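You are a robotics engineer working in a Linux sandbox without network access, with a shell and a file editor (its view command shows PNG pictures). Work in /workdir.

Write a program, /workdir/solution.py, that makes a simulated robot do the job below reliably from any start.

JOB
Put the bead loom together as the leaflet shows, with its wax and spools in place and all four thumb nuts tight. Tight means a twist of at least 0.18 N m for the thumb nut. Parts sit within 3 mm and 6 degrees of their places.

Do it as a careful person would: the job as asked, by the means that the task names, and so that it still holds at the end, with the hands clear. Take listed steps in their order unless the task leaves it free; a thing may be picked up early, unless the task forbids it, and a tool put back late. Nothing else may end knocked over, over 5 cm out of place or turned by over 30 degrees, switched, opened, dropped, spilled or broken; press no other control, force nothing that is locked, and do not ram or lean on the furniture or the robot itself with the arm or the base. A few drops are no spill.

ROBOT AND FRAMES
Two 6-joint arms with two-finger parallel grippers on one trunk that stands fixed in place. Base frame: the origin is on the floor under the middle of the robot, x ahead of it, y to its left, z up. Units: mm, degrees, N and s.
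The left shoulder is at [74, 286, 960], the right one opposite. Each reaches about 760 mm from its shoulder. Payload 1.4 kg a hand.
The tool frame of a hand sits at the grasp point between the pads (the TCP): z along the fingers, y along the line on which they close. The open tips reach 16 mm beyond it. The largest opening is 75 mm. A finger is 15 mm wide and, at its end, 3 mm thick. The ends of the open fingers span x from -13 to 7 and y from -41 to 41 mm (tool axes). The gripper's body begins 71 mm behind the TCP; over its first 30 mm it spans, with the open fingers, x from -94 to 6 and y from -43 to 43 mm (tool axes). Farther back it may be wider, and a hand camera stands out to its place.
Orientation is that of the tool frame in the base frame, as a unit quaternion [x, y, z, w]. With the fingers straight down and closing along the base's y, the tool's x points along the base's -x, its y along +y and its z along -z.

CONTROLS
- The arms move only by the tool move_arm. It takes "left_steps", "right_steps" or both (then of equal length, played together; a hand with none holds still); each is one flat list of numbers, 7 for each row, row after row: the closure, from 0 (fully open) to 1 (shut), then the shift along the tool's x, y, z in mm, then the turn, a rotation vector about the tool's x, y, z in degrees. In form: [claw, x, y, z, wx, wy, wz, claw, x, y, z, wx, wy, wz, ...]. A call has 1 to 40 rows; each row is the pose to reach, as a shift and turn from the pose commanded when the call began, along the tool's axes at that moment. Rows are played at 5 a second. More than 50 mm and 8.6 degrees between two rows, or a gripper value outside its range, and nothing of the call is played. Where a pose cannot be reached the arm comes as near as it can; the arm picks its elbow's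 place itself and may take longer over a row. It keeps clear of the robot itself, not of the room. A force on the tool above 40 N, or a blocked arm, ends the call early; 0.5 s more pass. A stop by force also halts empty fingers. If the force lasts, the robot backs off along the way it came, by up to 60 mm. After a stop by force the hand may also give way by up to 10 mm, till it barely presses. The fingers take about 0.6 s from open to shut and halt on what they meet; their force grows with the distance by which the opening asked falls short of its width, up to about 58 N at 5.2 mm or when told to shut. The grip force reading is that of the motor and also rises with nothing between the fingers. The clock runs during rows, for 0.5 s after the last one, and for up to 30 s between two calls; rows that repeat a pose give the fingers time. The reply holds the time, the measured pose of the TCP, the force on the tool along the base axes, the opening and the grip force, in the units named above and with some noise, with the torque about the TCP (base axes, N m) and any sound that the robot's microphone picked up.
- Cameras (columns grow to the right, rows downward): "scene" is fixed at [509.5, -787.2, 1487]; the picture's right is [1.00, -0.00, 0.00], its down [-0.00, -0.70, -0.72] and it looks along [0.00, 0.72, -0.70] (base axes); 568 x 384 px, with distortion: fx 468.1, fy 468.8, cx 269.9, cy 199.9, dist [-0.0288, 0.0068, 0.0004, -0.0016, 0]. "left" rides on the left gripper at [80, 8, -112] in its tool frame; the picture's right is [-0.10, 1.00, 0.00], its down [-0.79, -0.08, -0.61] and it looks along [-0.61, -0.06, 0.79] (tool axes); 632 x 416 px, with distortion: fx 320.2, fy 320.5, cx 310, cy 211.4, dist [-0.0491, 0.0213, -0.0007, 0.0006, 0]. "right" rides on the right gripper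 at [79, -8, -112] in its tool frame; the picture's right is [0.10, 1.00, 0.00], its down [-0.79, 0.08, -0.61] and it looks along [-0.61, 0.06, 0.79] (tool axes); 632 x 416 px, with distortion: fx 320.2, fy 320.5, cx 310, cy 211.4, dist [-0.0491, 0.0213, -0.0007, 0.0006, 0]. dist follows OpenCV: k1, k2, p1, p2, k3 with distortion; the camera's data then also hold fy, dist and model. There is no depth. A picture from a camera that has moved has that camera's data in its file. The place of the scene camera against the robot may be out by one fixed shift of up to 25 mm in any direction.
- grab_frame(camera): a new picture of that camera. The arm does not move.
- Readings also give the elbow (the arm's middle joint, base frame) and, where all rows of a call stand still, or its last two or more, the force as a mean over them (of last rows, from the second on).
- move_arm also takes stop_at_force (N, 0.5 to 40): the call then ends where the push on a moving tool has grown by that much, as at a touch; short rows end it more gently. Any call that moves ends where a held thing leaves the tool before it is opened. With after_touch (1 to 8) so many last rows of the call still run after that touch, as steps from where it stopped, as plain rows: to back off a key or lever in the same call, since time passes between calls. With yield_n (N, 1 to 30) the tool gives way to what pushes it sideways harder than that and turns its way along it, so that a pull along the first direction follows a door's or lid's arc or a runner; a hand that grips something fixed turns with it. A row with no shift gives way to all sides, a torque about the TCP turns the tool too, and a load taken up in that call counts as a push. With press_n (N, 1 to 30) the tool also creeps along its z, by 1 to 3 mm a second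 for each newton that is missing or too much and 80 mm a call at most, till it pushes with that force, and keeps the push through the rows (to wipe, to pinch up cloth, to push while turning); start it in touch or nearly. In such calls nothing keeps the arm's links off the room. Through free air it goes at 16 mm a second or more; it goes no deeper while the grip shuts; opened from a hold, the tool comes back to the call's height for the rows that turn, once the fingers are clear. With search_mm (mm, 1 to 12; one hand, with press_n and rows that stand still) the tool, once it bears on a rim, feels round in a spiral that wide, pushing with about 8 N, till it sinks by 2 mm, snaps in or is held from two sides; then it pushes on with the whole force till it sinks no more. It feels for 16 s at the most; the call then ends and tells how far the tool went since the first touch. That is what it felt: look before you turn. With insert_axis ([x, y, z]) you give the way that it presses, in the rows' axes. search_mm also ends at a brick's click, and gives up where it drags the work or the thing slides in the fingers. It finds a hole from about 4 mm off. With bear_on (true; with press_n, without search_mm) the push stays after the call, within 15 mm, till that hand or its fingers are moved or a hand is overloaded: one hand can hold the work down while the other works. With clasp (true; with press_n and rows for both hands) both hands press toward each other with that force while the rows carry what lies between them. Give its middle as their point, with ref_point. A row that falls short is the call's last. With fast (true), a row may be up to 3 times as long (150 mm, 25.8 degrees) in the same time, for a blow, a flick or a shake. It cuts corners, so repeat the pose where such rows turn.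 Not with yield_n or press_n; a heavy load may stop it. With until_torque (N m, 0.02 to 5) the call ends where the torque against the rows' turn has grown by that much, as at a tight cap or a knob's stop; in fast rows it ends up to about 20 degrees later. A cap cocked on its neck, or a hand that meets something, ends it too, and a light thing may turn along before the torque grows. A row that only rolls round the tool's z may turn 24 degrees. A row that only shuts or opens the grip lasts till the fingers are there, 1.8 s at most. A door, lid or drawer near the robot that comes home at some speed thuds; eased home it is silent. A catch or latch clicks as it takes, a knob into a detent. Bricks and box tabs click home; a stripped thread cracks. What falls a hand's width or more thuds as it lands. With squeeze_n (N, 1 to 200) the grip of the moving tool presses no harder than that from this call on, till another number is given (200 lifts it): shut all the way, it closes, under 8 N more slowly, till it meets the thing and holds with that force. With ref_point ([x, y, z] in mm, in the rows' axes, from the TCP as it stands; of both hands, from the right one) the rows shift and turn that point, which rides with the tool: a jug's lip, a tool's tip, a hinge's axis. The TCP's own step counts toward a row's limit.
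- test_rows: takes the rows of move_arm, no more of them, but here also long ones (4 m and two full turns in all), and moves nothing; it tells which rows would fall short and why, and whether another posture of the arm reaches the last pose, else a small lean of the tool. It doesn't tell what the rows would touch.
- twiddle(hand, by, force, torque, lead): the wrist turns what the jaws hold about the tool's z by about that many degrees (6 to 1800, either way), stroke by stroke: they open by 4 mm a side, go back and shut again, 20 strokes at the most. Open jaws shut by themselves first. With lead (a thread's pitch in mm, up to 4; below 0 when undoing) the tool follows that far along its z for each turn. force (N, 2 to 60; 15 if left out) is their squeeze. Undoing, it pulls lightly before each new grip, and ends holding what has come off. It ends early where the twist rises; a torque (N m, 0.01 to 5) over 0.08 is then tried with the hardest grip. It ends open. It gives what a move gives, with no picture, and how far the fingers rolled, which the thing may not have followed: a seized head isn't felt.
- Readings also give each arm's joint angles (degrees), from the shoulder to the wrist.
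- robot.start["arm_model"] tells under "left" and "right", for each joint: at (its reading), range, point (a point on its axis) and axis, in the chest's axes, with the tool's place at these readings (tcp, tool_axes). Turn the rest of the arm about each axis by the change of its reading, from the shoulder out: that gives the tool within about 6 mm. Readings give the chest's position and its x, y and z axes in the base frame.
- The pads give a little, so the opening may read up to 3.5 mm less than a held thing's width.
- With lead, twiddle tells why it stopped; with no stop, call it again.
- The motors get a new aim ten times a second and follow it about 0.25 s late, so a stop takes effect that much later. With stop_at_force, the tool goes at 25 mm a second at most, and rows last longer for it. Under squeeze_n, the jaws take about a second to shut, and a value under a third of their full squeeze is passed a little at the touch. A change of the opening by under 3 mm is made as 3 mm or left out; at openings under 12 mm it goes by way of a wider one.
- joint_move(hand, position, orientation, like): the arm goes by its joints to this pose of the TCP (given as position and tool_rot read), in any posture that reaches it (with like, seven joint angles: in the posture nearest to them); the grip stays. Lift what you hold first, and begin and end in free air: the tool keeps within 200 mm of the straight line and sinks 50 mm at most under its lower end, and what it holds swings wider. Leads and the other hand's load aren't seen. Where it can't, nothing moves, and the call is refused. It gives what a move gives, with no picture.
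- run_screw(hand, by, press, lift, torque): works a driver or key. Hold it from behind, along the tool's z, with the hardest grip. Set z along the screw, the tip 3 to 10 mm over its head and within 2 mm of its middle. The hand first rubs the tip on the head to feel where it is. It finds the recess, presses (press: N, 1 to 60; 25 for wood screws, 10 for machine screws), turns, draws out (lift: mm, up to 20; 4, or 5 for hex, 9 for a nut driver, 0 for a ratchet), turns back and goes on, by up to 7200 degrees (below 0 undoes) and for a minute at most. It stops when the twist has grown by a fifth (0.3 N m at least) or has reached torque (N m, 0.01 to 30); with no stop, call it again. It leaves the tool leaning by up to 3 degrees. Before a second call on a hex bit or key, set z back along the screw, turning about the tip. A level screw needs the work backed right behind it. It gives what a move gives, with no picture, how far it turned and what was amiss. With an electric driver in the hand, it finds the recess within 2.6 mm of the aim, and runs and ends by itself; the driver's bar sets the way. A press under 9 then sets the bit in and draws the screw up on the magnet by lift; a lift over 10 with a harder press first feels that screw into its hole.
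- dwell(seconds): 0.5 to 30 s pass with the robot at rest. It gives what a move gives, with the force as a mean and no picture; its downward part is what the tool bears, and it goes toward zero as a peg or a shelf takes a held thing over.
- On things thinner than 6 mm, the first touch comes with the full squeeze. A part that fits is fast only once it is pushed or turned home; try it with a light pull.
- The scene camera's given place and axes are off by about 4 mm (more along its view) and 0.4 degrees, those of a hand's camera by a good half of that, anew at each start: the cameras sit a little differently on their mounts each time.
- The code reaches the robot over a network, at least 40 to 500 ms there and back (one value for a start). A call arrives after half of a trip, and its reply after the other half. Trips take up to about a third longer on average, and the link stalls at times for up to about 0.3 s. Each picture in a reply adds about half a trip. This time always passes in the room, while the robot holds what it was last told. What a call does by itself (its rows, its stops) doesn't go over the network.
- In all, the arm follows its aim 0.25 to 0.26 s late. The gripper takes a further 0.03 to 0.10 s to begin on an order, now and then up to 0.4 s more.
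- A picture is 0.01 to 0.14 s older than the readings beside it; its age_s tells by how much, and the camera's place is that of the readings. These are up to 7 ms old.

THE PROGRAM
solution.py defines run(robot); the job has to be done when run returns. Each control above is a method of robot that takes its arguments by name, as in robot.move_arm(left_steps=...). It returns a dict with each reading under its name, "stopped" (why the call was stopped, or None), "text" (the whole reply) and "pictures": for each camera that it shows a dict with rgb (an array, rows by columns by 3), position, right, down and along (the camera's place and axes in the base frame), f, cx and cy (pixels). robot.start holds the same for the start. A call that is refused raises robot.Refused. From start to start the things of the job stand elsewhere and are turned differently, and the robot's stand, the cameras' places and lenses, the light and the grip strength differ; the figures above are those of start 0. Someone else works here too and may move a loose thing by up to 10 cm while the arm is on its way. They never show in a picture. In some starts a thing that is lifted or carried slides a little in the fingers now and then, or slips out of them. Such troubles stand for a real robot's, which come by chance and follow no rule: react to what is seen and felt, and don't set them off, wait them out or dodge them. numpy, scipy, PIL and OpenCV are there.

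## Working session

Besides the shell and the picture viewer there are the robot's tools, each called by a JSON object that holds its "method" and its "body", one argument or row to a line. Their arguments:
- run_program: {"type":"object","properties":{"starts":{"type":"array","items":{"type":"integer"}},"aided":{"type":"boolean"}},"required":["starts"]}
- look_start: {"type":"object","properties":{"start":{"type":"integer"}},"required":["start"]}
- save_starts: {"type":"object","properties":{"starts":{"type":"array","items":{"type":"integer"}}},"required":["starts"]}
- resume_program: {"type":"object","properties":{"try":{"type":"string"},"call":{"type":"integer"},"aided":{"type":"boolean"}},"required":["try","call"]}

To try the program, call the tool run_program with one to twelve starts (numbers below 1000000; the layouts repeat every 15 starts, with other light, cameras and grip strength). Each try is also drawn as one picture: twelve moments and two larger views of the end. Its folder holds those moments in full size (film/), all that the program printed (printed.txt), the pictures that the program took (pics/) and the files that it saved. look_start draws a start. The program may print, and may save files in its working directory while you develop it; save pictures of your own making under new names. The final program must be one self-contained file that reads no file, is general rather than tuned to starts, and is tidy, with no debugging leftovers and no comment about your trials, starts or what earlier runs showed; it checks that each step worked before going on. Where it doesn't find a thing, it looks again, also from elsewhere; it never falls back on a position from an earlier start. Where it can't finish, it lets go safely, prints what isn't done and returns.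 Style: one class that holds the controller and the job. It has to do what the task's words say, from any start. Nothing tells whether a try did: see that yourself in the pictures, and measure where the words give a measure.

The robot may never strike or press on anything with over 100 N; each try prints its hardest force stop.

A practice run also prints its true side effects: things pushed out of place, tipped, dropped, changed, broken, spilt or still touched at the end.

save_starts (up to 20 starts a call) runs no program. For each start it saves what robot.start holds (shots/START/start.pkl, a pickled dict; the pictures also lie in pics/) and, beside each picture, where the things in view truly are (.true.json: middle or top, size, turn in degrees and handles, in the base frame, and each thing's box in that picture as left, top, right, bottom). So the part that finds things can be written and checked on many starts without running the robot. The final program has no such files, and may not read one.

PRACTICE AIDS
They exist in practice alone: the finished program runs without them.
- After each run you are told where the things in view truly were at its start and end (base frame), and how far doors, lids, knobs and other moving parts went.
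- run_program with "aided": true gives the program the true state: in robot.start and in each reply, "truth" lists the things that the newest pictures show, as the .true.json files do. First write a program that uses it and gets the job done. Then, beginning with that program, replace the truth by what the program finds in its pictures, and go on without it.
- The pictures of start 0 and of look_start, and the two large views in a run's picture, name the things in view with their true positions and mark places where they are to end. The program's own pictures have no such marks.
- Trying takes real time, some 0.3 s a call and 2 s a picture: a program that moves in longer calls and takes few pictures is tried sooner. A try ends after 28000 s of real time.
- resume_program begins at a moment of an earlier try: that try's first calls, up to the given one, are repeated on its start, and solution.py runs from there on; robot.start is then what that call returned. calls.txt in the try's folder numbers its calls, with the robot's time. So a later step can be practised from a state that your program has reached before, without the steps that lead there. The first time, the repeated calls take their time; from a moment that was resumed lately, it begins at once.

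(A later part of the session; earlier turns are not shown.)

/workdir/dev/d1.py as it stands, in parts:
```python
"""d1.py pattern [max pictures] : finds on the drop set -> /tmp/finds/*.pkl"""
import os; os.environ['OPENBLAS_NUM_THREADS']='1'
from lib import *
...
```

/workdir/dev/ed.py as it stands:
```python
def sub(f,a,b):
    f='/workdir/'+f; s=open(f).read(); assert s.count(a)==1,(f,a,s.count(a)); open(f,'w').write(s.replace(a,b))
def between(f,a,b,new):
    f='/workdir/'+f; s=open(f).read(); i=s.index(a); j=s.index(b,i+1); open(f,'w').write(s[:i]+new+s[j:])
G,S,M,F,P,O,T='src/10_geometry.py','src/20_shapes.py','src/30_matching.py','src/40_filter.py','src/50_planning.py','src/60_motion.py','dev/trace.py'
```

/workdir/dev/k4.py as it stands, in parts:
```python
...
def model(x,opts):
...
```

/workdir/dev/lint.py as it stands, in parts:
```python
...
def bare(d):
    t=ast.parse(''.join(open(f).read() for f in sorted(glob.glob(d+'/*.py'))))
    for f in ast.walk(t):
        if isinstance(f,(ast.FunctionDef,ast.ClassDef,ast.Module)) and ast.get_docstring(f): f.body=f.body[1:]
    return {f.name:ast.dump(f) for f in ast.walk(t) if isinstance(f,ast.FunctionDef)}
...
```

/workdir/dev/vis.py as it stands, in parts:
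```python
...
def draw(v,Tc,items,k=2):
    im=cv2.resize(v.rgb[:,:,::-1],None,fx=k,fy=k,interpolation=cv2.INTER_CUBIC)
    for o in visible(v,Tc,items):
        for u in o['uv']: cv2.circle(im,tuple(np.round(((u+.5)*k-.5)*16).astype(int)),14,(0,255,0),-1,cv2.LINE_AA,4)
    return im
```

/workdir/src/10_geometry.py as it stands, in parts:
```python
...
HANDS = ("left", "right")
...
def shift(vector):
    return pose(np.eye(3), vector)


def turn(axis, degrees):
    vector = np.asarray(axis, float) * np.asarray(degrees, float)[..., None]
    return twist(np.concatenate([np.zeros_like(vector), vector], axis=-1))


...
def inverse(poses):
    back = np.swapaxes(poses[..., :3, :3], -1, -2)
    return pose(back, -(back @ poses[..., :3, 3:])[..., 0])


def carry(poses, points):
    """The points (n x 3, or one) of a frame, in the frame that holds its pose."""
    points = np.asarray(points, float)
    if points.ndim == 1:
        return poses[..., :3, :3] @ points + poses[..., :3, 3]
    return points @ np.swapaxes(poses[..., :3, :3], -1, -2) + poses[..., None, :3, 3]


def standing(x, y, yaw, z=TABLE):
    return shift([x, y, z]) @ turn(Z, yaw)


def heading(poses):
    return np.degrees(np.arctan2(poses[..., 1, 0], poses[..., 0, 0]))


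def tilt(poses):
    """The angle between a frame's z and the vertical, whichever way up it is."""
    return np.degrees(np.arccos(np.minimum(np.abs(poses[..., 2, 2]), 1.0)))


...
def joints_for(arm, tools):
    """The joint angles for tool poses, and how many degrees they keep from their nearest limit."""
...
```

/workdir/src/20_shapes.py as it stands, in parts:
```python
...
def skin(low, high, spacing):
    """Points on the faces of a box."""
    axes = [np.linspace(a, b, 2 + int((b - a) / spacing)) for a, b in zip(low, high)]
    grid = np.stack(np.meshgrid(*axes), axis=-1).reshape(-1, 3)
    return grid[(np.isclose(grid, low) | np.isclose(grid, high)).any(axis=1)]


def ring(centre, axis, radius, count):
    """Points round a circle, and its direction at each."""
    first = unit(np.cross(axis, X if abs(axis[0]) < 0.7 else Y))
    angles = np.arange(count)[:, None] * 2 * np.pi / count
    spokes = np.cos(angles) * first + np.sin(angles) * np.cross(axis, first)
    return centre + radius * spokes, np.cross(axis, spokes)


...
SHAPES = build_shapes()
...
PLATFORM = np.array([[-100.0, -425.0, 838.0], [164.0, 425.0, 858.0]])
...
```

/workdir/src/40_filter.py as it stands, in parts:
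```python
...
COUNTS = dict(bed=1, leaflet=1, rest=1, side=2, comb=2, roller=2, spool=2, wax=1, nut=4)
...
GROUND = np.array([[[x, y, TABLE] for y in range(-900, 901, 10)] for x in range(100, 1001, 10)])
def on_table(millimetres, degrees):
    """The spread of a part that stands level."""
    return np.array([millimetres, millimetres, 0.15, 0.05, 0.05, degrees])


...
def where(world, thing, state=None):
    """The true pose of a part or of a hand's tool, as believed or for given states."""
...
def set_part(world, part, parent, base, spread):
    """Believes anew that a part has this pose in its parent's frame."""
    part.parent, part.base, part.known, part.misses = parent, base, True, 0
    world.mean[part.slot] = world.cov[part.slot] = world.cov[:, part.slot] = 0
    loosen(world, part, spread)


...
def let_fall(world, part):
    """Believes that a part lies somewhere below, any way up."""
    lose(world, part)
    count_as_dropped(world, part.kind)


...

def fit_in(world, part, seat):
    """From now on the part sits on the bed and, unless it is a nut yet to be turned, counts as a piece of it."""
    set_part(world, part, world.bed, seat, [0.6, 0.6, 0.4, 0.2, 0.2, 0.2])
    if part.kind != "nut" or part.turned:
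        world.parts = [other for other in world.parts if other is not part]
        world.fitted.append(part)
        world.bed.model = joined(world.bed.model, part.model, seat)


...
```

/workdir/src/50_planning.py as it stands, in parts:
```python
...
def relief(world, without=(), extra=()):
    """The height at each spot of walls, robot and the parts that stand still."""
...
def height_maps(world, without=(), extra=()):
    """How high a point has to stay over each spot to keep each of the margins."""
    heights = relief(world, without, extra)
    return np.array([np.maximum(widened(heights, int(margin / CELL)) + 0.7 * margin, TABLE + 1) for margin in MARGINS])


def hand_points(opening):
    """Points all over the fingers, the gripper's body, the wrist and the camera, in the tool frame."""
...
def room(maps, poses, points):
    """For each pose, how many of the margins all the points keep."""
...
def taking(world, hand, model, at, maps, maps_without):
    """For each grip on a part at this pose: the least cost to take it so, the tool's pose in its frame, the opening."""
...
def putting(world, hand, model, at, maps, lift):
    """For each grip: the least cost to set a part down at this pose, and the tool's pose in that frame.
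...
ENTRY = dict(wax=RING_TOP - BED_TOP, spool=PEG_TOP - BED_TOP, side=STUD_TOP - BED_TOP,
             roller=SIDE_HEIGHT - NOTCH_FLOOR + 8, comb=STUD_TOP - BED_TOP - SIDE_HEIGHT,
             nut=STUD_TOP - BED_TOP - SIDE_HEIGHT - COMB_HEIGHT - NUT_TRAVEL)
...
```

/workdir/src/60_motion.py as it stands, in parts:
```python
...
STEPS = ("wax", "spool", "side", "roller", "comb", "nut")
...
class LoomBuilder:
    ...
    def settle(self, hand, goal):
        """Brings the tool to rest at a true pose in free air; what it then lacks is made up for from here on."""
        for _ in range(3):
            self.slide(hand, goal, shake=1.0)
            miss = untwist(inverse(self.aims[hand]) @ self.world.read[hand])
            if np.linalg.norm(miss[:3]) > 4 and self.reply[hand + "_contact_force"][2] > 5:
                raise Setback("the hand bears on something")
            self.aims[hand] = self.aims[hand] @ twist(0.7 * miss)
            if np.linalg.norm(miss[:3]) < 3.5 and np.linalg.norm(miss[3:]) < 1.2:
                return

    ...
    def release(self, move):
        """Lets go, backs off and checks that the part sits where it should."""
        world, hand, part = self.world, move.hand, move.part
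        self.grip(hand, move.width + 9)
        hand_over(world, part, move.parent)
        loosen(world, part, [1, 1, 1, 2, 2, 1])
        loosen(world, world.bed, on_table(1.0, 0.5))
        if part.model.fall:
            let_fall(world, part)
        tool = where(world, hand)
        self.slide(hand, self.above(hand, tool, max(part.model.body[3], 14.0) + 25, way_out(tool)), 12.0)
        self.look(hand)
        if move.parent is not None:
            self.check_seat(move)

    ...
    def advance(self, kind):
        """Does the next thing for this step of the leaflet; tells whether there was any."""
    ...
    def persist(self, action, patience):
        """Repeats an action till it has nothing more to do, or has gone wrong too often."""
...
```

```bash
cd /workdir; for f in dev/p1.py dev/p2.py dev/p3.py dev/smoke.py dev/lay.py dev/wrap.py; do echo "## $f"; cut -c1-200 $f | head -40; done
```

```text
## dev/p1.py
from lib import *
LEAF={}
def true_world(s):
    st=start_of(s); w=new_world(st)
    v=prepare(w,st['pictures']['scene'],'scene'); discover(w,v,['leaflet']); leaf=w.parts[1]; L=where(w,leaf) if leaf.known else None
    w=new_world(st); used=set()
    for t in layout(s):
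        k=KIND[t['name']]
        if k=='leaflet': continue
        p=[p for p in w.parts if p.kind==k and not p.known][0]; set_part(w,p,None,true_pose(t),on_table(1,1))
    if L is not None: set_part(w,w.parts[1],None,L,on_table(1,1))
    return w
if __name__=='__main__':
  for s in range(15):
    w=true_world(s); bed=w.parts[0].base; t0=time.time(); print('L',s,'bed',bed[:2,3],heading(bed).round(),'leaf',w.parts[1].known)
    for kind in ['wax','spool','side','roller','comb','nut']:
        maps=height_maps(w,[(p.kind,where(w,p)) for p in w.parts if p.known]); G=grips_for(kind); S=same_as(kind)
        parts=[p for p in w.parts if p.kind==kind and p.known]
        SP=S; pen=np.zeros(len(S))
        if kind=='side':
            ks=np.array([0,8,-8,16,-16,24,-24.]); SP=(S[:,None]@shift(30*Z)@turn(X,ks)@shift(-30*Z)).reshape(-1,4,4); pen=np.tile((ks/12)**2,2)
        pick={(i,h):(effort(w,h,maps,where(w,p)@SP[:,None]@G.poses,hand_points(G.width+16),25)+pen[:,None]).min(0) for i,p in enumerate(parts) for h in HANDS}
        put={(j,h):effort(w,h,maps,bed@seat@S[:,None]@G.poses,hand_points(G.width+7),ENTRY[kind]+8).min(0) for j,seat in enumerate(seats(kind)) for h in HANDS}
        f=lambda x:'  - ' if not np.isfinite(x) else '%4.1f'%x
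        print('   %-6s'%kind,'pick',' '.join(f((pick[i,'left']+G.costs).min())+'/'+f((pick[i,'right']+G.costs).min()) for i in range(len(parts))),' put',' '.join(f((put[j,'left']+G.costs).min())+'/'+f
              ' direct',' | '.join(' '.join(f(min((pick[i,h]+put[j,h]+G.costs).min() for h in HANDS)) for j in range(len(seats(kind)))) for i in range(len(parts))))
        for p,seat in zip(parts,seats(kind)): set_part(w,p,w.parts[0],seat,on_table(1,1))
## dev/p2.py
from lib import *
import itertools
def scene(s):
    w=new_world(start_of(s)); T=layout(s)
    L=[[KIND[t['name']],true_pose(t)] for t in T if t['name'] in KIND and t['name']!='leaflet']
    import os
    return w,L,T
for s in map(int,sys.argv[1:]) if len(sys.argv)>1 else range(15):
    w,L,T=scene(s); t0=time.time()
    lf=[t for t in T if t['name']=='leaflet']
    if lf:
        t=lf[0]; P=standing(*t['centre'][:2],t['yaw'])@shift([0,-67,0]); L.append(['leaflet',P])
    bed=[P for k,P in L if k=='bed'][0]; print('== layout',s,'leaflet',bool(lf))
    for kind in ENTRY:
        parts=[e for e in L if e[0]==kind]; free=[bed@x for x in seats(kind)]; G=grips_for(kind); out=[]
        while parts:
            maps=height_maps(w,L)
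            put={(h,j):putting(w,h,kind,x,maps,ENTRY[kind]+8) for h in HANDS for j,x in enumerate(free)}
            take={}
            for i,e in enumerate(parts):
                mw=height_maps(w,[o for o in L if o is not e])
                for h in HANDS: take[h,i]=taking(w,h,kind,e[1],maps,mw)
            D=np.array([[[(take[h,i].costs+put[h,j].costs).min() for h in HANDS] for j in range(len(free))] for i in range(len(parts))])
            C=np.minimum(D.min(2),40)
            perm=min(itertools.permutations(range(len(free)),len(parts)),key=lambda p:sum(C[i,j] for i,j in enumerate(p)))
            i,j=min(enumerate(perm),key=lambda ij:C[ij]); h=HANDS[D[i,j].argmin()]; g=(take[h,i].costs+put[h,j].costs).argmin()
            if C[i,j]<40:
                U=take[h,i].tools[g]; y=U[:3,1]
                out.append(f'{h[0]} c{C[i,j]:.1f} l{tilt(G.poses[g]):.0f} o{G.pads[g][0]:.0f}'+(f' k{np.degrees(np.arcsin(y[2])):.0f} y{np.degrees(np.arcsin(y[0])):.0f}' if kind in('side','comb') else
            else: out.append(f'RELAY take {[round(take[h,i].costs.min(),1) for h in HANDS]} put {[round(put[h,j].costs.min(),1) for h in HANDS]} at {parts[i][1][:2,3]}')
            if kind=='nut':
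                st=strokes_for(w,maps,free[j]); out[-1]+=f' [{st.hand} {len(st.tools)*4} l{tilt(st.tools[0]) if st.hand else 0:.0f}]'
            parts.pop(i)[1]=free.pop(j)
        print('  ',kind,' | '.join(out))
    print('   t',round(time.time()-t0,1))
## dev/p3.py
from lib import *
def scene(s,seed=None):
    st=start_of(s); w=new_world(st); T=layout(s)
    free={k:[p for p in w.parts if p.kind==k] for k in COUNTS}
    for t in T:
        k=KIND.get(t['name'])
        if k and k!='leaflet' and free[k]: set_part(w,free[k].pop(0),None,true_pose(t),np.zeros(6))
    lf=[t for t in T if t['name']=='leaflet']
    if lf: set_part(w,w.leaflet,None,standing(*lf[0]['centre'][:2],lf[0]['yaw'])@shift([0,-67,0]),np.zeros(6))
    else:
        import os
        f=f'/workdir/v/leaflet_{s%15}.pkl'
        if not os.path.exists(f):
            w2=new_world(st)
            for c in ('scene',*HANDS):
                v=prepare(w2,st['pictures'][c],c); follow_parts(w2,v); discover(w2,v,['leaflet','bed'])
            pickle.dump(where(w2,w2.leaflet) if w2.leaflet.known else None,open(f,'wb'))
        L=pickle.load(open(f,'rb'))
        if L is not None: set_part(w,w.leaflet,None,L,np.zeros(6))
    for c in ('scene',*HANDS): map_table(w,prepare(w,st['pictures'][c],c))
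    if seed is not None:
        r=np.random.default_rng(seed)
        for h in HANDS:
            sl=SLOTS[h]; w.mean[sl]=r.multivariate_normal(w.mean[sl],w.cov[sl,sl])
    return w
def simulate(s,seed=None):
    w=scene(s,seed); t0=time.time(); print('== layout',s,'leaflet',w.leaflet.known,where(w,w.leaflet)[:2,3].round())
    for kind in ENTRY:
        out=[]
        for _ in range(8):
            if not free_seats(w,kind): break
            m=(kind=='side' and plan_clearing(w)) or plan_move(w,kind); p=m.part
            if not np.isfinite(m.cost):
                out.append(f'STUCK {where(w,p)[:2,3].round()} take {[round(m.takes[h].costs.min(),1) for h in HANDS]} put {[round(m.puts[h].costs.min(),1) for h in HANDS]}'); m.parent=w.bed; m.place=f
            elif m.grip is None: out.append(f'DRAG {m.hand} c{m.cost:.1f} l{tilt(m.take):.0f} {where(w,p)[:2,3].round()}->{m.place[:2,3].round()} j{joints_for(w.arms[m.hand],where(w,p)@m.take)[0].roun
            else:
                y=m.take[:3,1]
                out.append(f'{m.hand[0]} c{m.cost:.1f} l{tilt(m.grip):.0f} o{m.grip[0,3]:.0f} e{joints_for(w.arms[m.hand],where(w,p)@m.take)[0][2]:.0f}'+(f' k{np.degrees(np.arcsin(y[2])):.0f} y{np.deg
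            if m.parent is None: set_part(w,p,None,m.place,np.zeros(6)); continue
            if kind=='nut':
## dev/smoke.py
import pickle,os,sys
os.chdir('/tmp'); g={}; exec(compile(open('/workdir/solution.py').read(),'/workdir/solution.py','exec'),g)
class Moved(BaseException): pass
class R:
    start=pickle.load(open('/workdir/shots/1/start.pkl','rb'))
    class Refused(Exception): pass
    def move_arm(s,**k): raise Moved
try: g['run'](R())
except Moved: print('smoke ok')
## dev/lay.py
import json,pickle,numpy as np
def layout(s):
    T={}
    for c in ['scene','left','right']:
        for t in json.load(open(f'/workdir/shots/{s}/pics/000_{c}.true.json'))['things']:
            T[(t['name'],tuple(t['centre']))]=t
    return [t for k,t in sorted(T.items())]
## dev/wrap.py


import pickle, time, traceback
np.set_printoptions(linewidth=200, suppress=True, precision=2)
KIND={'loom bed':'bed','thread wax':'wax','warp spool':'spool','loom side':'side','warp roller':'roller','comb bar':'comb','thumb nut':'nut','roller rest':'rest','leaflet':'leaflet'}
class Spy:
    def __init__(s, robot):
        s.robot=robot; s.start=robot.start; s.Refused=robot.Refused; s.log=[('start',{},robot.start)]; s.truth=robot.start.get('truth'); s.clock=0
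    def __getattr__(s, name):
        f=getattr(s.robot,name)
        def call(**k):
            r=f(**k); s.log.append((name,k,r)); s.truth=r.get('truth') or s.truth; s.clock=r.get('clock',s.clock)
            n=note(r)
            if name!='grab_frame' and (n or r.get('stopped')): print(f'      [{len(s.log)-1}] {name}',r.get('stopped'),n)
            return r
        return call
    def things(s,kind): return [(t['centre'],t['yaw'],t['tilt']) for t in s.truth or [] if KIND.get(t['name'])==kind]
def note(r):
    return [l for l in r['text'].split('\n') if l.strip() and not l.startswith(('left_','right_','chest','clock')) and 'joints allow' not in l]
def run(robot):
    spy=Spy(robot); spy.beliefs={}; T0=time.time()
    import sys,re; out=sys.stdout; sys.stdout=open('trace.txt','w')
    try: main(spy)
    except Exception: traceback.print_exc(file=sys.stdout)
    finally:
        sys.stdout.close(); sys.stdout=out
        for l in open('trace.txt'):
            if re.search('Setback|Giving|FAILED|move_arm|While|Not done|assembled|Error|line |NOTE',l) and 'torque grew' not in l and 'stopped on its way' not in l: print(l.strip()[:150])
        for name,k,r in spy.log[1:]:
            for p in (r.get('pictures') or {}).values(): p['rgb']=cv2.imencode('.png',np.asarray(p['rgb']))[1]
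        data=pickle.dumps((spy.log,vars(spy).get('beliefs')))
        for i in range(0,len(data),30000000): open('log.pkl'+('.%d'%(i//30000000) if i else ''),'wb').write(data[i:i+30000000])
        print('real time %.0f cpu %.0f'%(time.time()-T0,time.process_time()))
```

```bash
cd /workdir; python3 - <<'E'
import cv2,glob,numpy as np
ims=[]
for s in range(15):
    f=sorted(glob.glob(f'shots/{s}/pics/*scene*.png'))[0]; im=cv2.resize(cv2.imread(f),(380,257)); cv2.putText(im,str(s),(5,20),0,.7,(0,255,255),2); ims.append(im)
ims.append(ims[0]*0)
cv2.imwrite('v/a.png',np.vstack([np.hstack(ims[i:i+4]) for i in range(0,16,4)])); print('ok')
E
```

```text
ok
```

View /workdir/v/a.png

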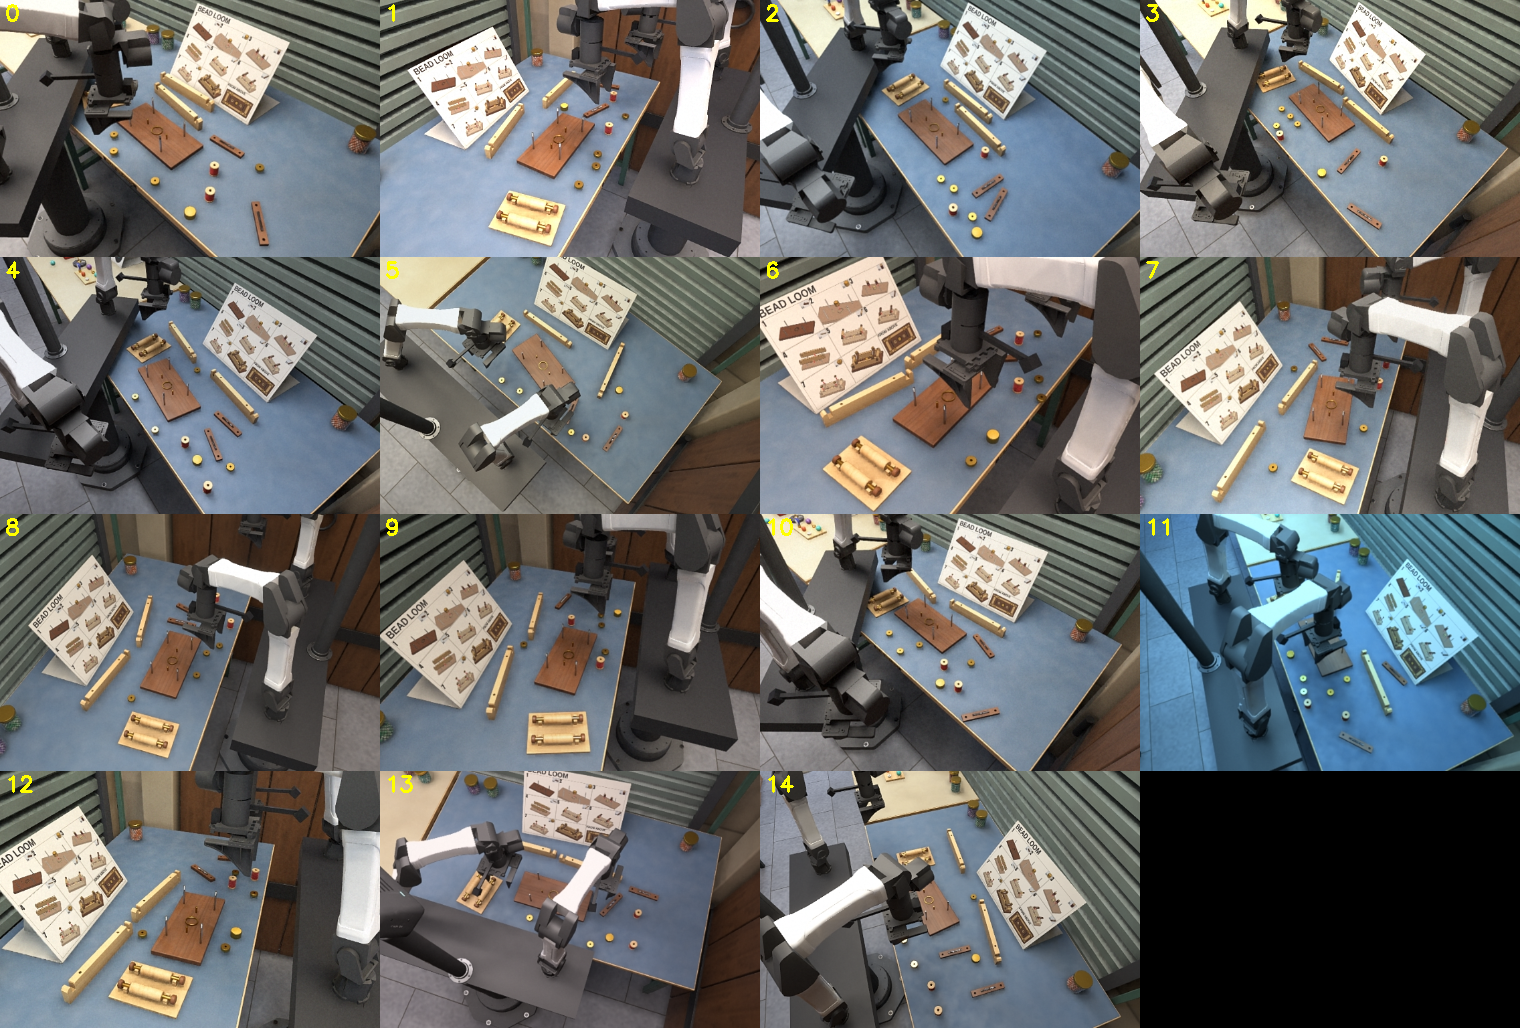

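```bash
cd /workdir; cat dev/lib.py | cut -c1-220 | head -30; cat > dev/y1.py <<'E'
import pickle,glob,sys,re,numpy as np,os,time,copy
g={}; exec(compile(''.join(open(f).read() for f in sorted(glob.glob('/workdir/src/*.py'))),'src','exec'),g); globals().update(g)
np.set_printoptions(linewidth=200,suppress=True,precision=1)
def base_world(r):
    f=min(glob.glob(r+'/ck_*.pkl'),key=lambda f:int(re.findall(r'\d+',f)[-1])); w=pickle.load(open(f,'rb'))['world']
    for p in w.parts: p.model=SHAPES[p.kind]
    return w
def outline(kind,at):
    m=SHAPES[kind]
    if kind=='leaflet': pts=skin([-210,0,0],[210,190,1],4)
    elif m.round: pts=ring(np.zeros(3),Z,m.body[0],24)[0]
    else: pts=skin([*m.corners.min(0)[:2],0],[*m.corners.max(0)[:2],1],4)
    return np.unique(carry(at,pts)[:,:2].round(1),axis=0)
def gap(a,b): return KDTree(a).query(b)[0].min()
RUNS={}
for r in sorted(glob.glob('/workdir/runs/05[356]_*')): RUNS.setdefault(int(r.split('start')[1])%15,[]).append(r)
if __name__=='__main__':
    for L in range(15):
        w=base_world(RUNS[L][0]); ps=[p for p in w.parts if p.known and p.kind!='roller']; o=[outline(p.kind,where(w,p)) for p in ps]
        LF=where(w,w.leaflet)
        print(L,'leaf',LF[:2,3].round(),heading(LF).round(),' '.join('%s %.0f/%.0f'%(p.kind[:2],min(np.linalg.norm((where(w,p)[:3,3]-w.arms[h].base)[:2]) for h in HANDS),min(gap(a,b) for b in o if b is not a)) for p,a in zip(ps,o) if p.kind!='leaflet'))
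    print(w.arms['left'].base,w.arms['right'].base,PLATFORM)
E
python3 dev/y1.py
```

```text
import glob,pickle,json,sys,time
exec(compile(''.join(open(f).read() for f in sorted(glob.glob('/workdir/src/*.py'))),'/workdir/solution.py','exec'))
np.set_printoptions(linewidth=200,suppress=True,precision=2)
KIND={'loom bed':'bed','thread wax':'wax','warp spool':'spool','loom side':'side','warp roller':'roller','comb bar':'comb','thumb nut':'nut','roller rest':'rest','leaflet':'leaflet'}
def true_pose(t):
    k=KIND[t['name']]; x,y,z=t['centre']
    return standing(x,y,t['yaw']+(90 if k in('comb','roller','rest') else 0), z-0.4 if k=='roller' else TABLE)
def layout(s):
    T={}
    for c in ['scene','left','right']:
        for t in json.load(open(f'/workdir/shots/{s}/pics/000_{c}.true.json'))['things']:
            T[(t['name'],tuple(t['centre']))]=t
    return [t for k,t in sorted(T.items())]
def start_of(s): return pickle.load(open(f'/workdir/shots/{s}/start.pkl','rb'))
def overlay(world,view,k=2):
    im=cv2.resize(view.image.astype(np.uint8)[:,:,::-1],None,fx=k,fy=k,interpolation=cv2.INTER_CUBIC)
    back=inverse(camera_pose(world,view.camera)); S=[(p.model,back@where(world,p)) for p in world.parts if p.known]
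    for p in world.parts:
        if not p.known: continue
        _,px,_=visible_edges(view,p.model,back@where(world,p),S)
        for u in px: cv2.circle(im,tuple(np.round(((u+.5)*k-.5)*16).astype(int)),14,(0,255,0) if p.seen else (255,0,255),-1,cv2.LINE_AA,4)
        if len(px): cv2.putText(im,p.kind+(' %.2f'%p.fit.support if p.fit else ''),tuple((px.min(0)*k).astype(int)),0,.45,(0,0,0),1,cv2.LINE_AA)
    return im
def sheet(ims,cols,sc=1,name='/workdir/v/a.png'):
    ims=[cv2.resize(i,None,fx=sc,fy=sc,interpolation=cv2.INTER_AREA) for i in ims]
    H=max(i.shape[0] for i in ims);W=max(i.shape[1] for i in ims)
    ims=[cv2.copyMakeBorder(i,0,H-i.shape[0],0,W-i.shape[1],0) for i in ims]
    while len(ims)%cols: ims.append(ims[0]*0)
    cv2.imwrite(name,np.vstack([np.hstack(ims[i:i+cols]) for i in range(0,len(ims),cols)]))
def compare(world,truth):
0 leaf [616. 174.] -48.0 be 468/31 re 218/48 si 488/44 si 493/31 co 672/102 co 646/41 sp 570/65 sp 542/47 wa 488/47 nu 351/31 nu 308/51 nu 393/53 nu 710/56
1 leaf [734. 215.] -86.0 be 406/33 re 402/65 si 594/46 co 469/35 co 419/85 sp 341/44 sp 385/36 wa 551/33 nu 375/79 nu 267/30 nu 241/30 nu 266/65
2 leaf [565. 231.] -43.0 be 485/45 re 253/45 si 523/37 si 633/40 co 621/21 co 648/21 sp 514/37 wa 600/22 nu 577/22 nu 440/37 nu 506/30 nu 462/30
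3 leaf [602. 195.] -54.0 be 490/38 re 187/49 si 394/38 co 542/42 co 604/114 sp 306/33 sp 669/80 wa 436/42 nu 318/33 nu 393/27 nu 368/32 nu 395/27
4 leaf [654. 143.] -45.0 be 450/34 re 221/34 si 670/48 si 351/40 co 619/54 co 558/24 sp 561/67 sp 463/44 wa 510/44 nu 488/40 nu 317/51 nu 356/45 nu 618/24
5 leaf [707. -97.] -84.0 be 442/46 re 440/55 si 599/34 co 456/36 co 345/25 sp 342/39 sp 536/36 wa 572/44 nu 353/71 nu 246/55 nu 294/25 nu 303/69
6 leaf [708. 200.] -91.0 be 434/33 re 441/81 si 572/40 co 447/33 co 504/67 sp 397/54 sp 401/46 wa 267/66 nu 356/54 nu 331/49 nu 352/46 nu 239/66
7 leaf [727.  97.] -93.0 be 477/30 re 325/33 si 583/77 si 610/30 co 557/44 co 508/46 sp 308/80 sp 258/51 wa 370/38 nu 335/40 nu 334/38 nu 481/54 nu 634/42
8 leaf [724. 138.] -89.0 be 432/25 re 395/37 si 594/51 si 649/56 co 494/45 co 461/45 sp 294/61 sp 344/110 wa 385/47 nu 390/41 nu 381/28 nu 321/25 nu 480/37
9 leaf [666. 265.] -86.0 be 356/30 re 337/62 si 519/36 co 477/31 co 387/31 sp 247/32 sp 478/30 wa 265/47 nu 374/42 nu 340/42 nu 531/36 nu 277/37
10 leaf [620. 196.] -39.0 be 440/22 re 194/22 si 603/52 si 312/27 co 623/24 co 543/84 sp 442/46 sp 472/35 wa 412/35 nu 325/53 nu 402/23 nu 357/72 nu 542/65
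11 leaf [ 675. -119.] -89.0 be 455/21 re 273/92 si 521/21 si 469/49 co 568/24 co 329/40 sp 303/40 sp 192/30 wa 345/71 nu 260/30 nu 216/30 nu 292/62 nu 380/36
12 leaf [738. 116.] -88.0 be 453/36 re 418/44 si 602/45 si 572/20 co 443/56 co 359/93 sp 338/56 sp 250/47 wa 344/44 nu 280/64 nu 316/36 nu 322/47 nu 532/20
13 leaf [ 629. -191.] -85.0 be 314/37 re 313/77 si 551/65 co 506/35 co 372/35 sp 339/66 sp 421/76 wa 269/54 nu 235/37 nu 159/34 nu 196/34 nu 189/54
14 leaf [732. -52.] -87.0 be 457/42 re 405/42 si 601/24 si 605/58 co 489/69 co 436/22 sp 295/61 sp 302/61 wa 491/22 nu 280/81 nu 329/85 nu 322/58 nu 648/24
[ 60.  300.1 919.1] [  59.8 -299.9  919.1] [[-100. -425.  838.]
 [ 164.  425.  858.]]
```

```bash
cd /workdir; cat > dev/y2.py <<'E'
import os; os.environ['OMP_NUM_THREADS']=os.environ['OPENBLAS_NUM_THREADS']='1'
from y1 import *
import json,io,contextlib,traceback
cv2.setNumThreads(1)
KIND={'loom bed':'bed','thread wax':'wax','warp spool':'spool','loom side':'side','comb bar':'comb','thumb nut':'nut','roller rest':'rest'}
def layout(s):
    T={}
    for c in ['scene','left','right']:
        for t in json.load(open(f'/workdir/shots/{s}/pics/000_{c}.true.json'))['things']: T[(t['name'],tuple(t['centre']))]=t
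    return [(KIND[t['name']],standing(*t['centre'][:2],t['yaw']+(90 if KIND[t['name']] in('comb','rest') else 0))) for k,t in sorted(T.items()) if t['name'] in KIND]
LAY=[layout(s) for s in range(15)]
BED=[[P for k,P in L if k=='bed'][0] for L in LAY]
DIAG=[abs(np.cos(np.radians(heading(B))))>.45 for B in BED]
def make(seed):
    r=np.random.default_rng(seed); s=seed%15; w=base_world(RUNS[s][r.integers(len(RUNS[s]))])
    G=standing(*r.uniform(-25,25,2),0,0)@turn(Z,r.uniform(-2,2))
    table=carry(G,GROUND[cv2.erode(w.bare.astype(np.uint8),np.ones((3,3),np.uint8),borderValue=0)>0])
    hull=cv2.convexHull(np.round((table[:,1::-1]-GROUND[0,0,1::-1])/10).astype(np.int32))
    full=cv2.dilate(cv2.fillConvexPoly(np.zeros(w.bare.shape,np.uint8),hull,1),np.ones((3,3),np.uint8))>0
    inner=cv2.erode(full.astype(np.uint8),np.ones((5,5),np.uint8),borderValue=0)>0
    def on(o,m):
        i=np.round((o-GROUND[0,0,:2])/10).astype(int); return (i>=0).all() and (i<m.shape).all() and m[i[:,0],i[:,1]].all()
    J=dict(leaflet=(15,3),bed=(22,4),rest=(25,10),side=(30,10))
    src=[('leaflet',where(w,w.leaflet))]+sorted(LAY[s],key=lambda e:list(COUNTS).index(e[0]))
    pool=[P[:2,3]-BED[j][:2,3] for j in range(15) if DIAG[j]==DIAG[s] for k,P in LAY[j] if k in('comb','spool','wax')]
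    nutpool=[P[:2,3]-BED[j][:2,3] for j in range(15) if DIAG[j]==DIAG[s] for k,P in LAY[j] if k=='nut']
    combpool=[P[:2,3]-BED[j][:2,3] for j in range(15) if DIAG[j]==DIAG[s] for k,P in LAY[j] if k=='comb']
    src=[e for e in src if e[0] in J]+[(k,None) for k in('comb','spool','wax','nut') for _ in range(COUNTS[k])]
    while True:
        out=[]; os_=[]
        for k,P in src:
            for _ in range(60):
                if k in J: Q=G@shift([*r.uniform(-1,1,2)*J[k][0],0])@P@turn(Z,r.uniform(-1,1)*J[k][1])
                else:
                    pl=dict(nut=nutpool,comb=combpool).get(k,pool); Q=G@standing(*(BED[s][:2,3]+pl[r.integers(len(pl))]+r.normal(0,25,2)),r.uniform(0,360))
                o=outline(k,Q); d=min(np.linalg.norm((Q[:3,3]-w.arms[h].base)[:2]) for h in HANDS)
                if k!='leaflet' and (d>(712 if k=='nut' else 675) or d<(180 if k=='rest' else 155)): continue
                if k not in J and not on(o,inner): continue
                if all(gap(o,b)>21 for b in os_): break
            else: break
            out.append((k,Q)); os_.append(o)
        else: break
    free={k:[p for p in w.parts if p.kind==k] for k in COUNTS}
    for k,Q in out: set_part(w,free[k].pop(0),None,Q,np.zeros(6))
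    w.bare=full.copy()
    for o in os_:
        w.bare&=cv2.fillConvexPoly(np.zeros(w.bare.shape,np.uint8),cv2.convexHull(np.round((o[:,::-1]-GROUND[0,0,1::-1])/10).astype(np.int32)),1)==0
    return w
class Refused(Exception): pass
class Sim(LoomBuilder):
    def __init__(s,w):
        s.world=w; s.robot=Record(Refused=Refused); s.aims=dict(w.read); s.openings=dict(w.opening); s.searches=dict.fromkeys(COUNTS,0); s.errand=(None,None)
        s.reply={h+'_contact_force':[0,0,0] for h in HANDS}; s.log=[]
    def play(s,hand,aims,openings=None,**o):
        aims=np.array(aims).reshape(-1,4,4); sl=joints_for(s.world.arms[hand],aims)[1].min()
        if sl<-1.5: s.log.append('LIMIT%.0f'%sl)
        s.world.read[hand]=s.aims[hand]=aims[-1]
        if openings is not None: s.openings[hand]=np.ravel(openings)[-1]; s.world.opening[hand]=s.openings[hand] or 25.
        return True
    def grips(s,hand,part): return True
    def look(s,camera,kinds=(),picture=None):
        for p in s.world.parts: p.seen,p.fit,p.misses=p.known,Record(support=1,count=200),0
    def search(s,kind,found):
        for p in s.world.parts:
            if p.kind==kind and not p.known: set_part(s.world,p,None,where(s.world,p),np.zeros(6))
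    def stroke(s,hand,nut,tools,squeeze,last):
        if not nut.turned and len(tools)<25: s.log.append(f'span{len(tools)*4-4}/l{tilt(tools[0]):.0f}')
        nut.turned=2300; return True
    def carry_out(s,m):
        s.move=m
        if m.cost>7 or m.parent is None: s.log.append(f'{m.part.kind}{where(s.world,m.part)[:2,3].round().astype(int).tolist()}:{m.cost:.0f}'+('' if m.parent else 'D' if m.grip is None else 'R'))
        if not np.isfinite(m.cost): s.log.append(f'take {[round(float(m.takes[h].costs.min()),1) for h in HANDS]} put {[round(float(m.puts[h].costs.min()),1) for h in HANDS]}')
        super().carry_out(m)
def simulate(seed):
    t=time.time(); b=Sim(make(seed)); res='ok'
    try:
        with contextlib.redirect_stdout(io.StringIO()) as o:
            for kind in STEPS: b.persist(lambda:b.advance(kind),2)
    except (Setback,Deadlock) as e: res='FAIL %s %s'%(kind,e)
    except Exception: res='CRASH '+traceback.format_exc()[-400:]
    print(seed,seed%15,res,'%.0fs'%(time.time()-t),' '.join(b.log),o.getvalue().replace('\n',' '),flush=True); return b
if __name__=='__main__':
    for a in sys.argv[1:]:
        for seed in (range(*map(int,a.split(':'))) if ':' in a else [int(a)]): simulate(seed)
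E
cd dev; (timeout 500 python3 y2.py 0:16:2 > /tmp/y_a.txt 2>&1 &); timeout 500 python3 y2.py 1:16:2 > /tmp/y_b.txt 2>&1; sleep 20; cat /tmp/y_a.txt /tmp/y_b.txt | cut -c1-260
```

```text
0 0 ok 23s comb[699, -196]:8 
2 2 ok 24s comb[667, -215]:7 
4 4 ok 22s  
6 6 ok 23s side[652, -7]:9 
1 1 ok 24s side[662, -67]:10 
3 3 ok 62s roller[206, 245]:6R comb[644, -95]:5D nut[746, -271]:9R 
5 5 ok 22s side[661, -13]:7 
7 7 ok 26s side[697, 318]:11 
9 9 ok 24s  
11 11 ok 24s  
13 13 ok 24s  
15 0 ok 29s nut[685, -370]:7R nut[748, -345]:9R 
```

```bash
cd /workdir/dev; pkill -f y2.py; timeout 100 python3 - <<'E' 2>&1 | tail -12
import faulthandler; faulthandler.dump_traceback_later(60,exit=True)
from y2 import *
t=time.time(); w=make(8); print(time.time()-t,[(p.kind,where(w,p)[:2,3].round().tolist()) for p in w.parts],flush=True)
simulate(8)
E
```

```text
Thread 0x00007fdb6249f780 (most recent call first):
  File "src", line 88 in carry
  File "src", line 1187 in room
  File "src", line 1228 in effort
  File "src", line 1447 in drags
  File "src", line 1455 in drags
  File "src", line 1481 in plan_move
  File "src", line 2286 in advance
  File "/workdir/dev/y2.py", line 78 in <lambda>
  File "src", line 2299 in persist
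  File "/workdir/dev/y2.py", line 78 in simulate
  File "<stdin>", line 4 in <module>
```

```bash
cd /workdir/dev; timeout 500 python3 - <<'E' 2>&1 | tail -22 | cut -c1-400
from y2 import *
import y1
w=make(8); print([(p.kind,where(w,p)[:2,3].round().astype(int).tolist(),round(heading(where(w,p)))) for p in w.parts],flush=True)
def dr(world,move,maps,at,depth=2):
    print('drags',move.part.kind,move.cost,[round(float(move.takes[h].costs.min()),1) for h in HANDS],[round(float(move.puts[h].costs.min()),1) for h in HANDS]); return []
y1.g['drags']=lambda *a,**k: (print(*[a[1].part.kind,a[1].cost,[round(float(a[1].takes[h].costs.min()),1) for h in HANDS],[round(float(a[1].puts[h].costs.min()),1) for h in HANDS]],file=sys.stderr),[])[1]
simulate(8)
E
```

```text
[('bed', [476, 123], -89), ('leaflet', [753, 144], -89), ('rest', [429, 432], -2), ('side', [654, -6], -77), ('side', [656, 310], -95), ('comb', [591, -224], 55), ('comb', [565, -345], 20), ('roller', [428, 402], -2), ('roller', [430, 462], -2), ('spool', [358, -154], -3), ('spool', [442, -111], 101), ('wax', [553, -169], 94), ('nut', [365, 158], 116), ('nut', [570, 351], -142), ('nut', [602, 208]
comb inf [inf, 1.2] [0.5, 4.1]
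comb inf [inf, inf] [0.5, 4.1]
comb inf [inf, inf] [0.5, 4.1]
comb inf [inf, inf] [0.5, 4.1]
8 8 FAIL comb a comb can't be reached 27s comb[591, -224]:6R comb[338, 68]:inf take [inf, inf] put [0.5, 4.1] comb[338, 68]:inf take [inf, inf] put [0.5, 4.1] comb[338, 68]:inf take [inf, inf] put [0.5, 4.1] Setback: a comb can't be reached. Setback: a comb can't be reached. Setback: a comb can't be reached. 
```

```bash
cd /workdir/dev; python3 - <<'E'
s=open('y2.py').read()
s=s.replace("def simulate(seed):\n","import signal\nclass Slow(BaseException): pass\ndef _al(*a): raise Slow\nsignal.signal(signal.SIGALRM,_al)\ndef simulate(seed):\n    signal.alarm(130)\n")
s=s.replace("    except Exception:","    except Slow: res='SLOW '+kind\n    except Exception:").replace("    print(seed,seed%15","    signal.alarm(0)\n    if res!='ok': pickle.dump(b.world,open(f'/tmp/yw_{seed}.pkl','wb'))\n    print(seed,seed%15")
s=s.replace("if __name__","""def draw(w,label=''):
    h=relief(w); im=cv2.applyColorMap(np.clip((h-735)*2,0,255).astype(np.uint8),cv2.COLORMAP_VIRIDIS)[150:520,200:850][::-1,::-1].copy()
    cv2.putText(im,str(label),(5,20),0,.7,(0,0,255),2); return im
if __name__""")
open('y2.py','w').write(s)
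E
(python3 y2.py 8:120:2 > /tmp/y_a.txt 2>&1 &); python3 y2.py 17:120:2 > /tmp/y_b.txt 2>&1; echo done
```

```text
Still running in the background as job /tmp/bash_jobs.1000/947e8604a471 (pid 12093).
```

```bash
cat /tmp/y_a.txt /tmp/y_b.txt | wc -l; cat /tmp/y_a.txt /tmp/y_b.txt | sort -n | grep -E "FAIL|SLOW|CRASH|Setback|LIMIT|span|:[1-9][0-9]" | cut -c1-230; pgrep -f y2.py
```

```text
95
8 8 SLOW comb 130s comb[591, -224]:6R 
25 10 ok 44s roller[197, 220]:8R nut[748, -147]:10R 
29 14 ok 27s side[701, 310]:10 nut[667, 23]:8R 
48 3 ok 42s roller[189, 217]:10R 
68 8 ok 21s side[668, -25]:11 
70 10 ok 40s roller[197, 232]:12R 
77 2 ok 25s comb[704, -202]:7 nut[770, -334]:12R 
89 14 ok 20s side[705, 292]:10 
92 2 ok 25s nut[765, -203]:12R 
12097
12098
```

```bash
cd /workdir/dev; python3 - <<'E' 2>&1 | tail -12 | cut -c1-300
from y2 import *
w=pickle.load(open('/tmp/yw_8.pkl','rb'))
for p in w.parts:
    if p.kind!='bed': p.model=SHAPES[p.kind]
print([(p.kind,where(w,p)[:2,3].round().astype(int).tolist(),round(heading(where(w,p)))) for p in w.parts])
c=[p for p in w.parts if p.kind=='comb'][0]; at=where(w,c); m=height_maps(w); wo=height_maps(w,[c])
for h in HANDS:
    print(h,putting(w,h,c.model,at,wo,25).costs.min(),taking(w,h,c.model,at,wo,wo).costs.min(),taking(w,h,c.model,at,m,wo).costs.min())
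cv2.imwrite('/workdir/v/a.png',cv2.resize(draw(w),None,fx=1.5,fy=1.5)); print('drawn')
E
```

```text
[('bed', [476, 123], -89), ('leaflet', [753, 144], -89), ('rest', [429, 432], -2), ('comb', [338, 68], 118), ('nut', [365, 158], 116), ('nut', [570, 351], -142), ('nut', [602, 208], 58), ('nut', [313, -53], 74)]
left inf inf inf
right inf inf inf
drawn
```

View /workdir/v/a.png

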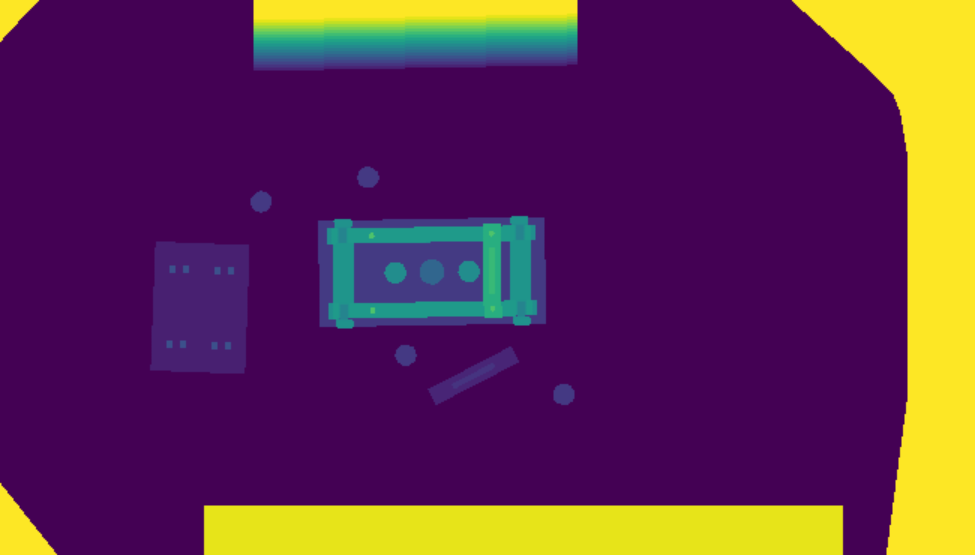

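```bash
cd /workdir/dev; python3 - <<'E' 2>&1 | tail -12 | cut -c1-900
from y2 import *
w=pickle.load(open('/tmp/yw_8.pkl','rb')); print(where(w,[p for p in w.parts if p.kind=='comb'][0])[:3,3])
res={}
for r in sorted(glob.glob('/workdir/runs/0[45]*')):
    if not os.path.exists(r+'/trace.txt'): continue
    pend=None
    for l in open(r+'/trace.txt'):
        m=re.search(r'TAKE ([a-z]+) .*-> SPOT',l)
        if m: pend=m[1]
        if 'SET ASIDE' in l: pend='any'
        if pend and 'CHECKPOINT' in l:
            f=f"{r}/ck_{int(l[1:].split()[0])}.pkl"; pend=None
            if os.path.exists(f):
                w=pickle.load(open(f,'rb'))['world']
                for p in w.parts:
                    if p.known and p.parent is None and p.kind in ENTRY and not p.model.fall and abs((p.base@inverse(SHAPES[p.kind].resting))[2,3]-740)>1e-6:
                        at=where(w,p); res.setdefault(p.kind,[]).append((round(at[2,3]-740-SHAPES[p.kind].resting[2,3],1),round(float(tilt(at)),1)))
for k,v in res.items(): print(k,' '.join('%s/%s'%x for x in v))
E
```

```text
[337.9  67.6 737. ]
comb -1.1/1.3 0.4/1.2 2.2/0.8 0.8/0.3 3.6/1.1 5.8/0.7 -0.4/0.2 1.8/1.8 0.1/0.4 -0.4/0.7 0.4/0.1 3.9/1.7 15.5/0.6 0.8/0.5 0.1/1.4 0.1/0.3 0.2/0.2
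side -0.7/0.7 -0.4/0.3 -0.0/1.0 -0.4/0.5 -0.1/0.1 0.3/0.4 -0.3/0.5 -0.7/0.7 -1.0/0.3 -1.5/1.0 -0.8/0.5 59.0/0.3 18.1/0.0 -0.7/0.9 18.1/0.1 -0.7/0.2 -1.2/0.3 0.7/1.8 -0.0/0.0 -0.4/0.2 -0.7/0.1 -0.6/0.5
nut -1.5/0.5 -1.8/0.4 0.1/0.4 0.1/0.4 0.1/0.4 -1.5/1.0 -1.5/0.9 -2.2/1.6 1.3/0.7 1.4/1.0
roller 0.0/0.6 -0.7/0.4 0.0/1.3 -1.4/0.2 -0.0/0.4 0.3/0.4 -0.5/0.1 -0.5/0.0 -0.1/0.3 -0.8/0.4 0.0/0.9 -0.2/0.9 -0.1/0.8
```

```bash
cd /workdir/dev; grep -n "resting" ../src/20_shapes.py | head; python3 - <<'E'
from ed import *
sub(O,'''        if part.model.fall:
            let_fall(world, part)
        tool = where(world, hand)
''','''        if part.model.fall:
            let_fall(world, part)
        elif move.parent is None:
            stand_on_table(world, part)
        tool = where(world, hand)
''')
sub(F,'''def fit_in(world, part, seat):''','''def stand_on_table(world, part):
    """Believes that a part which has been set down stands level on the table."""
    at = where(world, part)
    set_part(world, part, None, standing(*at[:2, 3], heading(at)) @ part.model.resting,
             on_table(4.0, 0.1 if part.model.round else 3.0))


def fit_in(world, part, seat):''')
s=open('y2.py').read()
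s=s.replace("G=standing(*r.uniform(-25,25,2),0,0)@turn(Z,r.uniform(-2,2))","K=1+(seed>=1000); G=standing(*r.uniform(-25,25,2)*[K**.5,K*1.5 if K>1 else 1],0,0)@turn(Z,K*r.uniform(-2,2))")
s=s.replace("r.uniform(-1,1,2)*J[k][0],0])@P@turn(Z,r.uniform(-1,1)*J[k][1])","r.uniform(-1,1,2)*J[k][0]*K**.6,0])@P@turn(Z,r.uniform(-1,1)*J[k][1]*K)")
s=s.replace("d>(712 if k=='nut' else 675) or d<(180 if k=='rest' else 155)","d>(712 if k=='nut' or K>1 else 675) or d<(180 if k=='rest' else 155)-15*(K-1)")
open('y2.py','w').write(s)
E
cat /tmp/y_a.txt /tmp/y_b.txt | grep -cE "FAIL|SLOW|CRASH"; (python3 y2.py 8 1000:1090:2 > /tmp/y_c.txt 2>&1 &); (python3 y2.py 1001:1090:2 > /tmp/y_d.txt 2>&1 &) ; sleep 560; cat /tmp/y_c.txt /tmp/y_d.txt | sort -n | cut -c1-250
```

```text
25:                   resting=np.eye(4), fall=0, spin=0, lie=np.eye(4))
132:    roller.resting = shift(13 * Z)
1
8 8 SLOW comb 130s  
1000 10 ok 101s roller[197, 210]:10R comb[740, -316]:7D 
1001 11 ok 81s roller[244, 325]:6R 
1002 12 ok 41s nut[639, -28]:8R 
1003 13 FAIL nut a nut can't be reached 54s nut[187, -217]:inf take [inf, inf] put [0.6, 0.5] nut[187, -217]:inf take [inf, inf] put [0.6, 0.5] nut[187, -217]:inf take [inf, inf] put [0.6, 0.5] Setback: a nut can't be reached. Setback: a nut can't be
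1004 14 ok 29s  
1005 0 ok 105s comb[725, -161]:9D comb[678, -190]:5D nut[766, -338]:12R 
1006 1 ok 23s  
1007 2 ok 39s nut[747, -261]:9R 
1008 3 ok 56s roller[192, 182]:10R comb[756, -319]:39D 
1009 4 ok 31s roller[216, 142]:8 nut[678, -429]:8R 
1010 5 ok 19s  
1011 6 ok 81s side[646, -140]:7 side[660, 157]:12 comb[534, -269]:4D 
1012 7 ok 19s side[675, 346]:7 
1013 8 ok 19s side[658, 2]:9 
1014 9 ok 18s  
1015 10 ok 41s roller[198, 190]:15R 
1016 11 ok 22s  
1017 12 FAIL wax there is no clear way for the hand 3s  Setback: there is no clear way for the hand. Setback: there is no clear way for the hand. Setback: there is no clear way for the hand. 
1018 13 ok 19s  
1019 14 ok 20s side[678, 384]:7 
1020 0 ok 23s nut[735, -251]:8R 
1021 1 ok 19s  
1022 2 ok 55s comb[684, -208]:7D comb[758, -164]:41D comb[673, -168]:9 nut[746, -295]:9R 
1023 3 ok 38s roller[222, 279]:7R comb[711, -326]:7 
1025 5 ok 18s  
```

```bash
cd /workdir/dev; timeout 550 python3 - <<'E' 2>&1 | tail -32 | cut -c1-300
from y2 import *
for s in range(15): print(s,min([(round(P[0,3]),round(P[1,3]),k) for k,P in LAY[s] if k in('nut','wax','spool','comb')]),end=' ')
print()
w=make(1017); print('1017',[where(w,h)[:3,3].round() for h in HANDS],[room(height_maps(w),where(w,h)[None],hand_points(w.opening[h])) for h in HANDS])
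w=make(1003); print([(p.kind,where(w,p)[:2,3].round().astype(int).tolist()) for p in w.parts if where(w,p)[0,3]<300])
for p in w.parts: p.known=False
m=height_maps(w)
for x in (180,190,200,210,220,235):
    print(x,' '.join('%4.1f'%min(taking(w,h,SHAPES['nut'],standing(x,y,0),m,m).costs.min() for h in HANDS) for y in range(-500,1,50)))
E
```

```text
0 (299, -42, 'nut') 1 (300, 285, 'nut') 2 (471, 146, 'nut') 3 (287, -76, 'nut') 4 (292, -82, 'nut') 5 (299, -40, 'nut') 6 (264, -12, 'nut') 7 (314, -256, 'spool') 8 (301, -131, 'spool') 9 (264, -126, 'wax') 10 (264, -7, 'nut') 11 (246, -249, 'spool') 12 (295, -145, 'nut') 13 (209, -410, 'nut') 14 (3
1017 [array([239., 478., 998.]), array([ 267., -444.,  999.])] [array([5]), array([0])]
[('rest', [253, 70]), ('comb', [285, -688]), ('roller', [253, 40]), ('roller', [253, 100]), ('spool', [295, -555]), ('spool', [244, -558]), ('nut', [187, -217]), ('nut', [210, -477]), ('nut', [264, -466])]
180  0.4  0.7  3.2  3.3  inf  3.0  2.8  2.6  2.5  2.4  2.3
190  0.4  0.7  0.9  0.9  1.2  0.9  0.9  0.8  0.8  0.8  0.7
200  0.3  0.7  0.7  0.7  0.7  0.7  0.7  0.7  0.7  0.7  0.7
210  0.3  0.6  0.7  0.7  0.7  0.7  0.6  0.6  0.6  0.6  0.6
220  0.3  0.5  0.6  0.6  0.6  0.6  0.6  0.6  0.6  0.6  0.6
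235  0.2  0.4  0.6  0.6  0.6  0.6  0.5  0.5  0.5  0.5  0.4
```

```bash
cd /workdir/dev; sleep 570; cat /tmp/y_c.txt /tmp/y_d.txt | wc -l
```

```text
64
```

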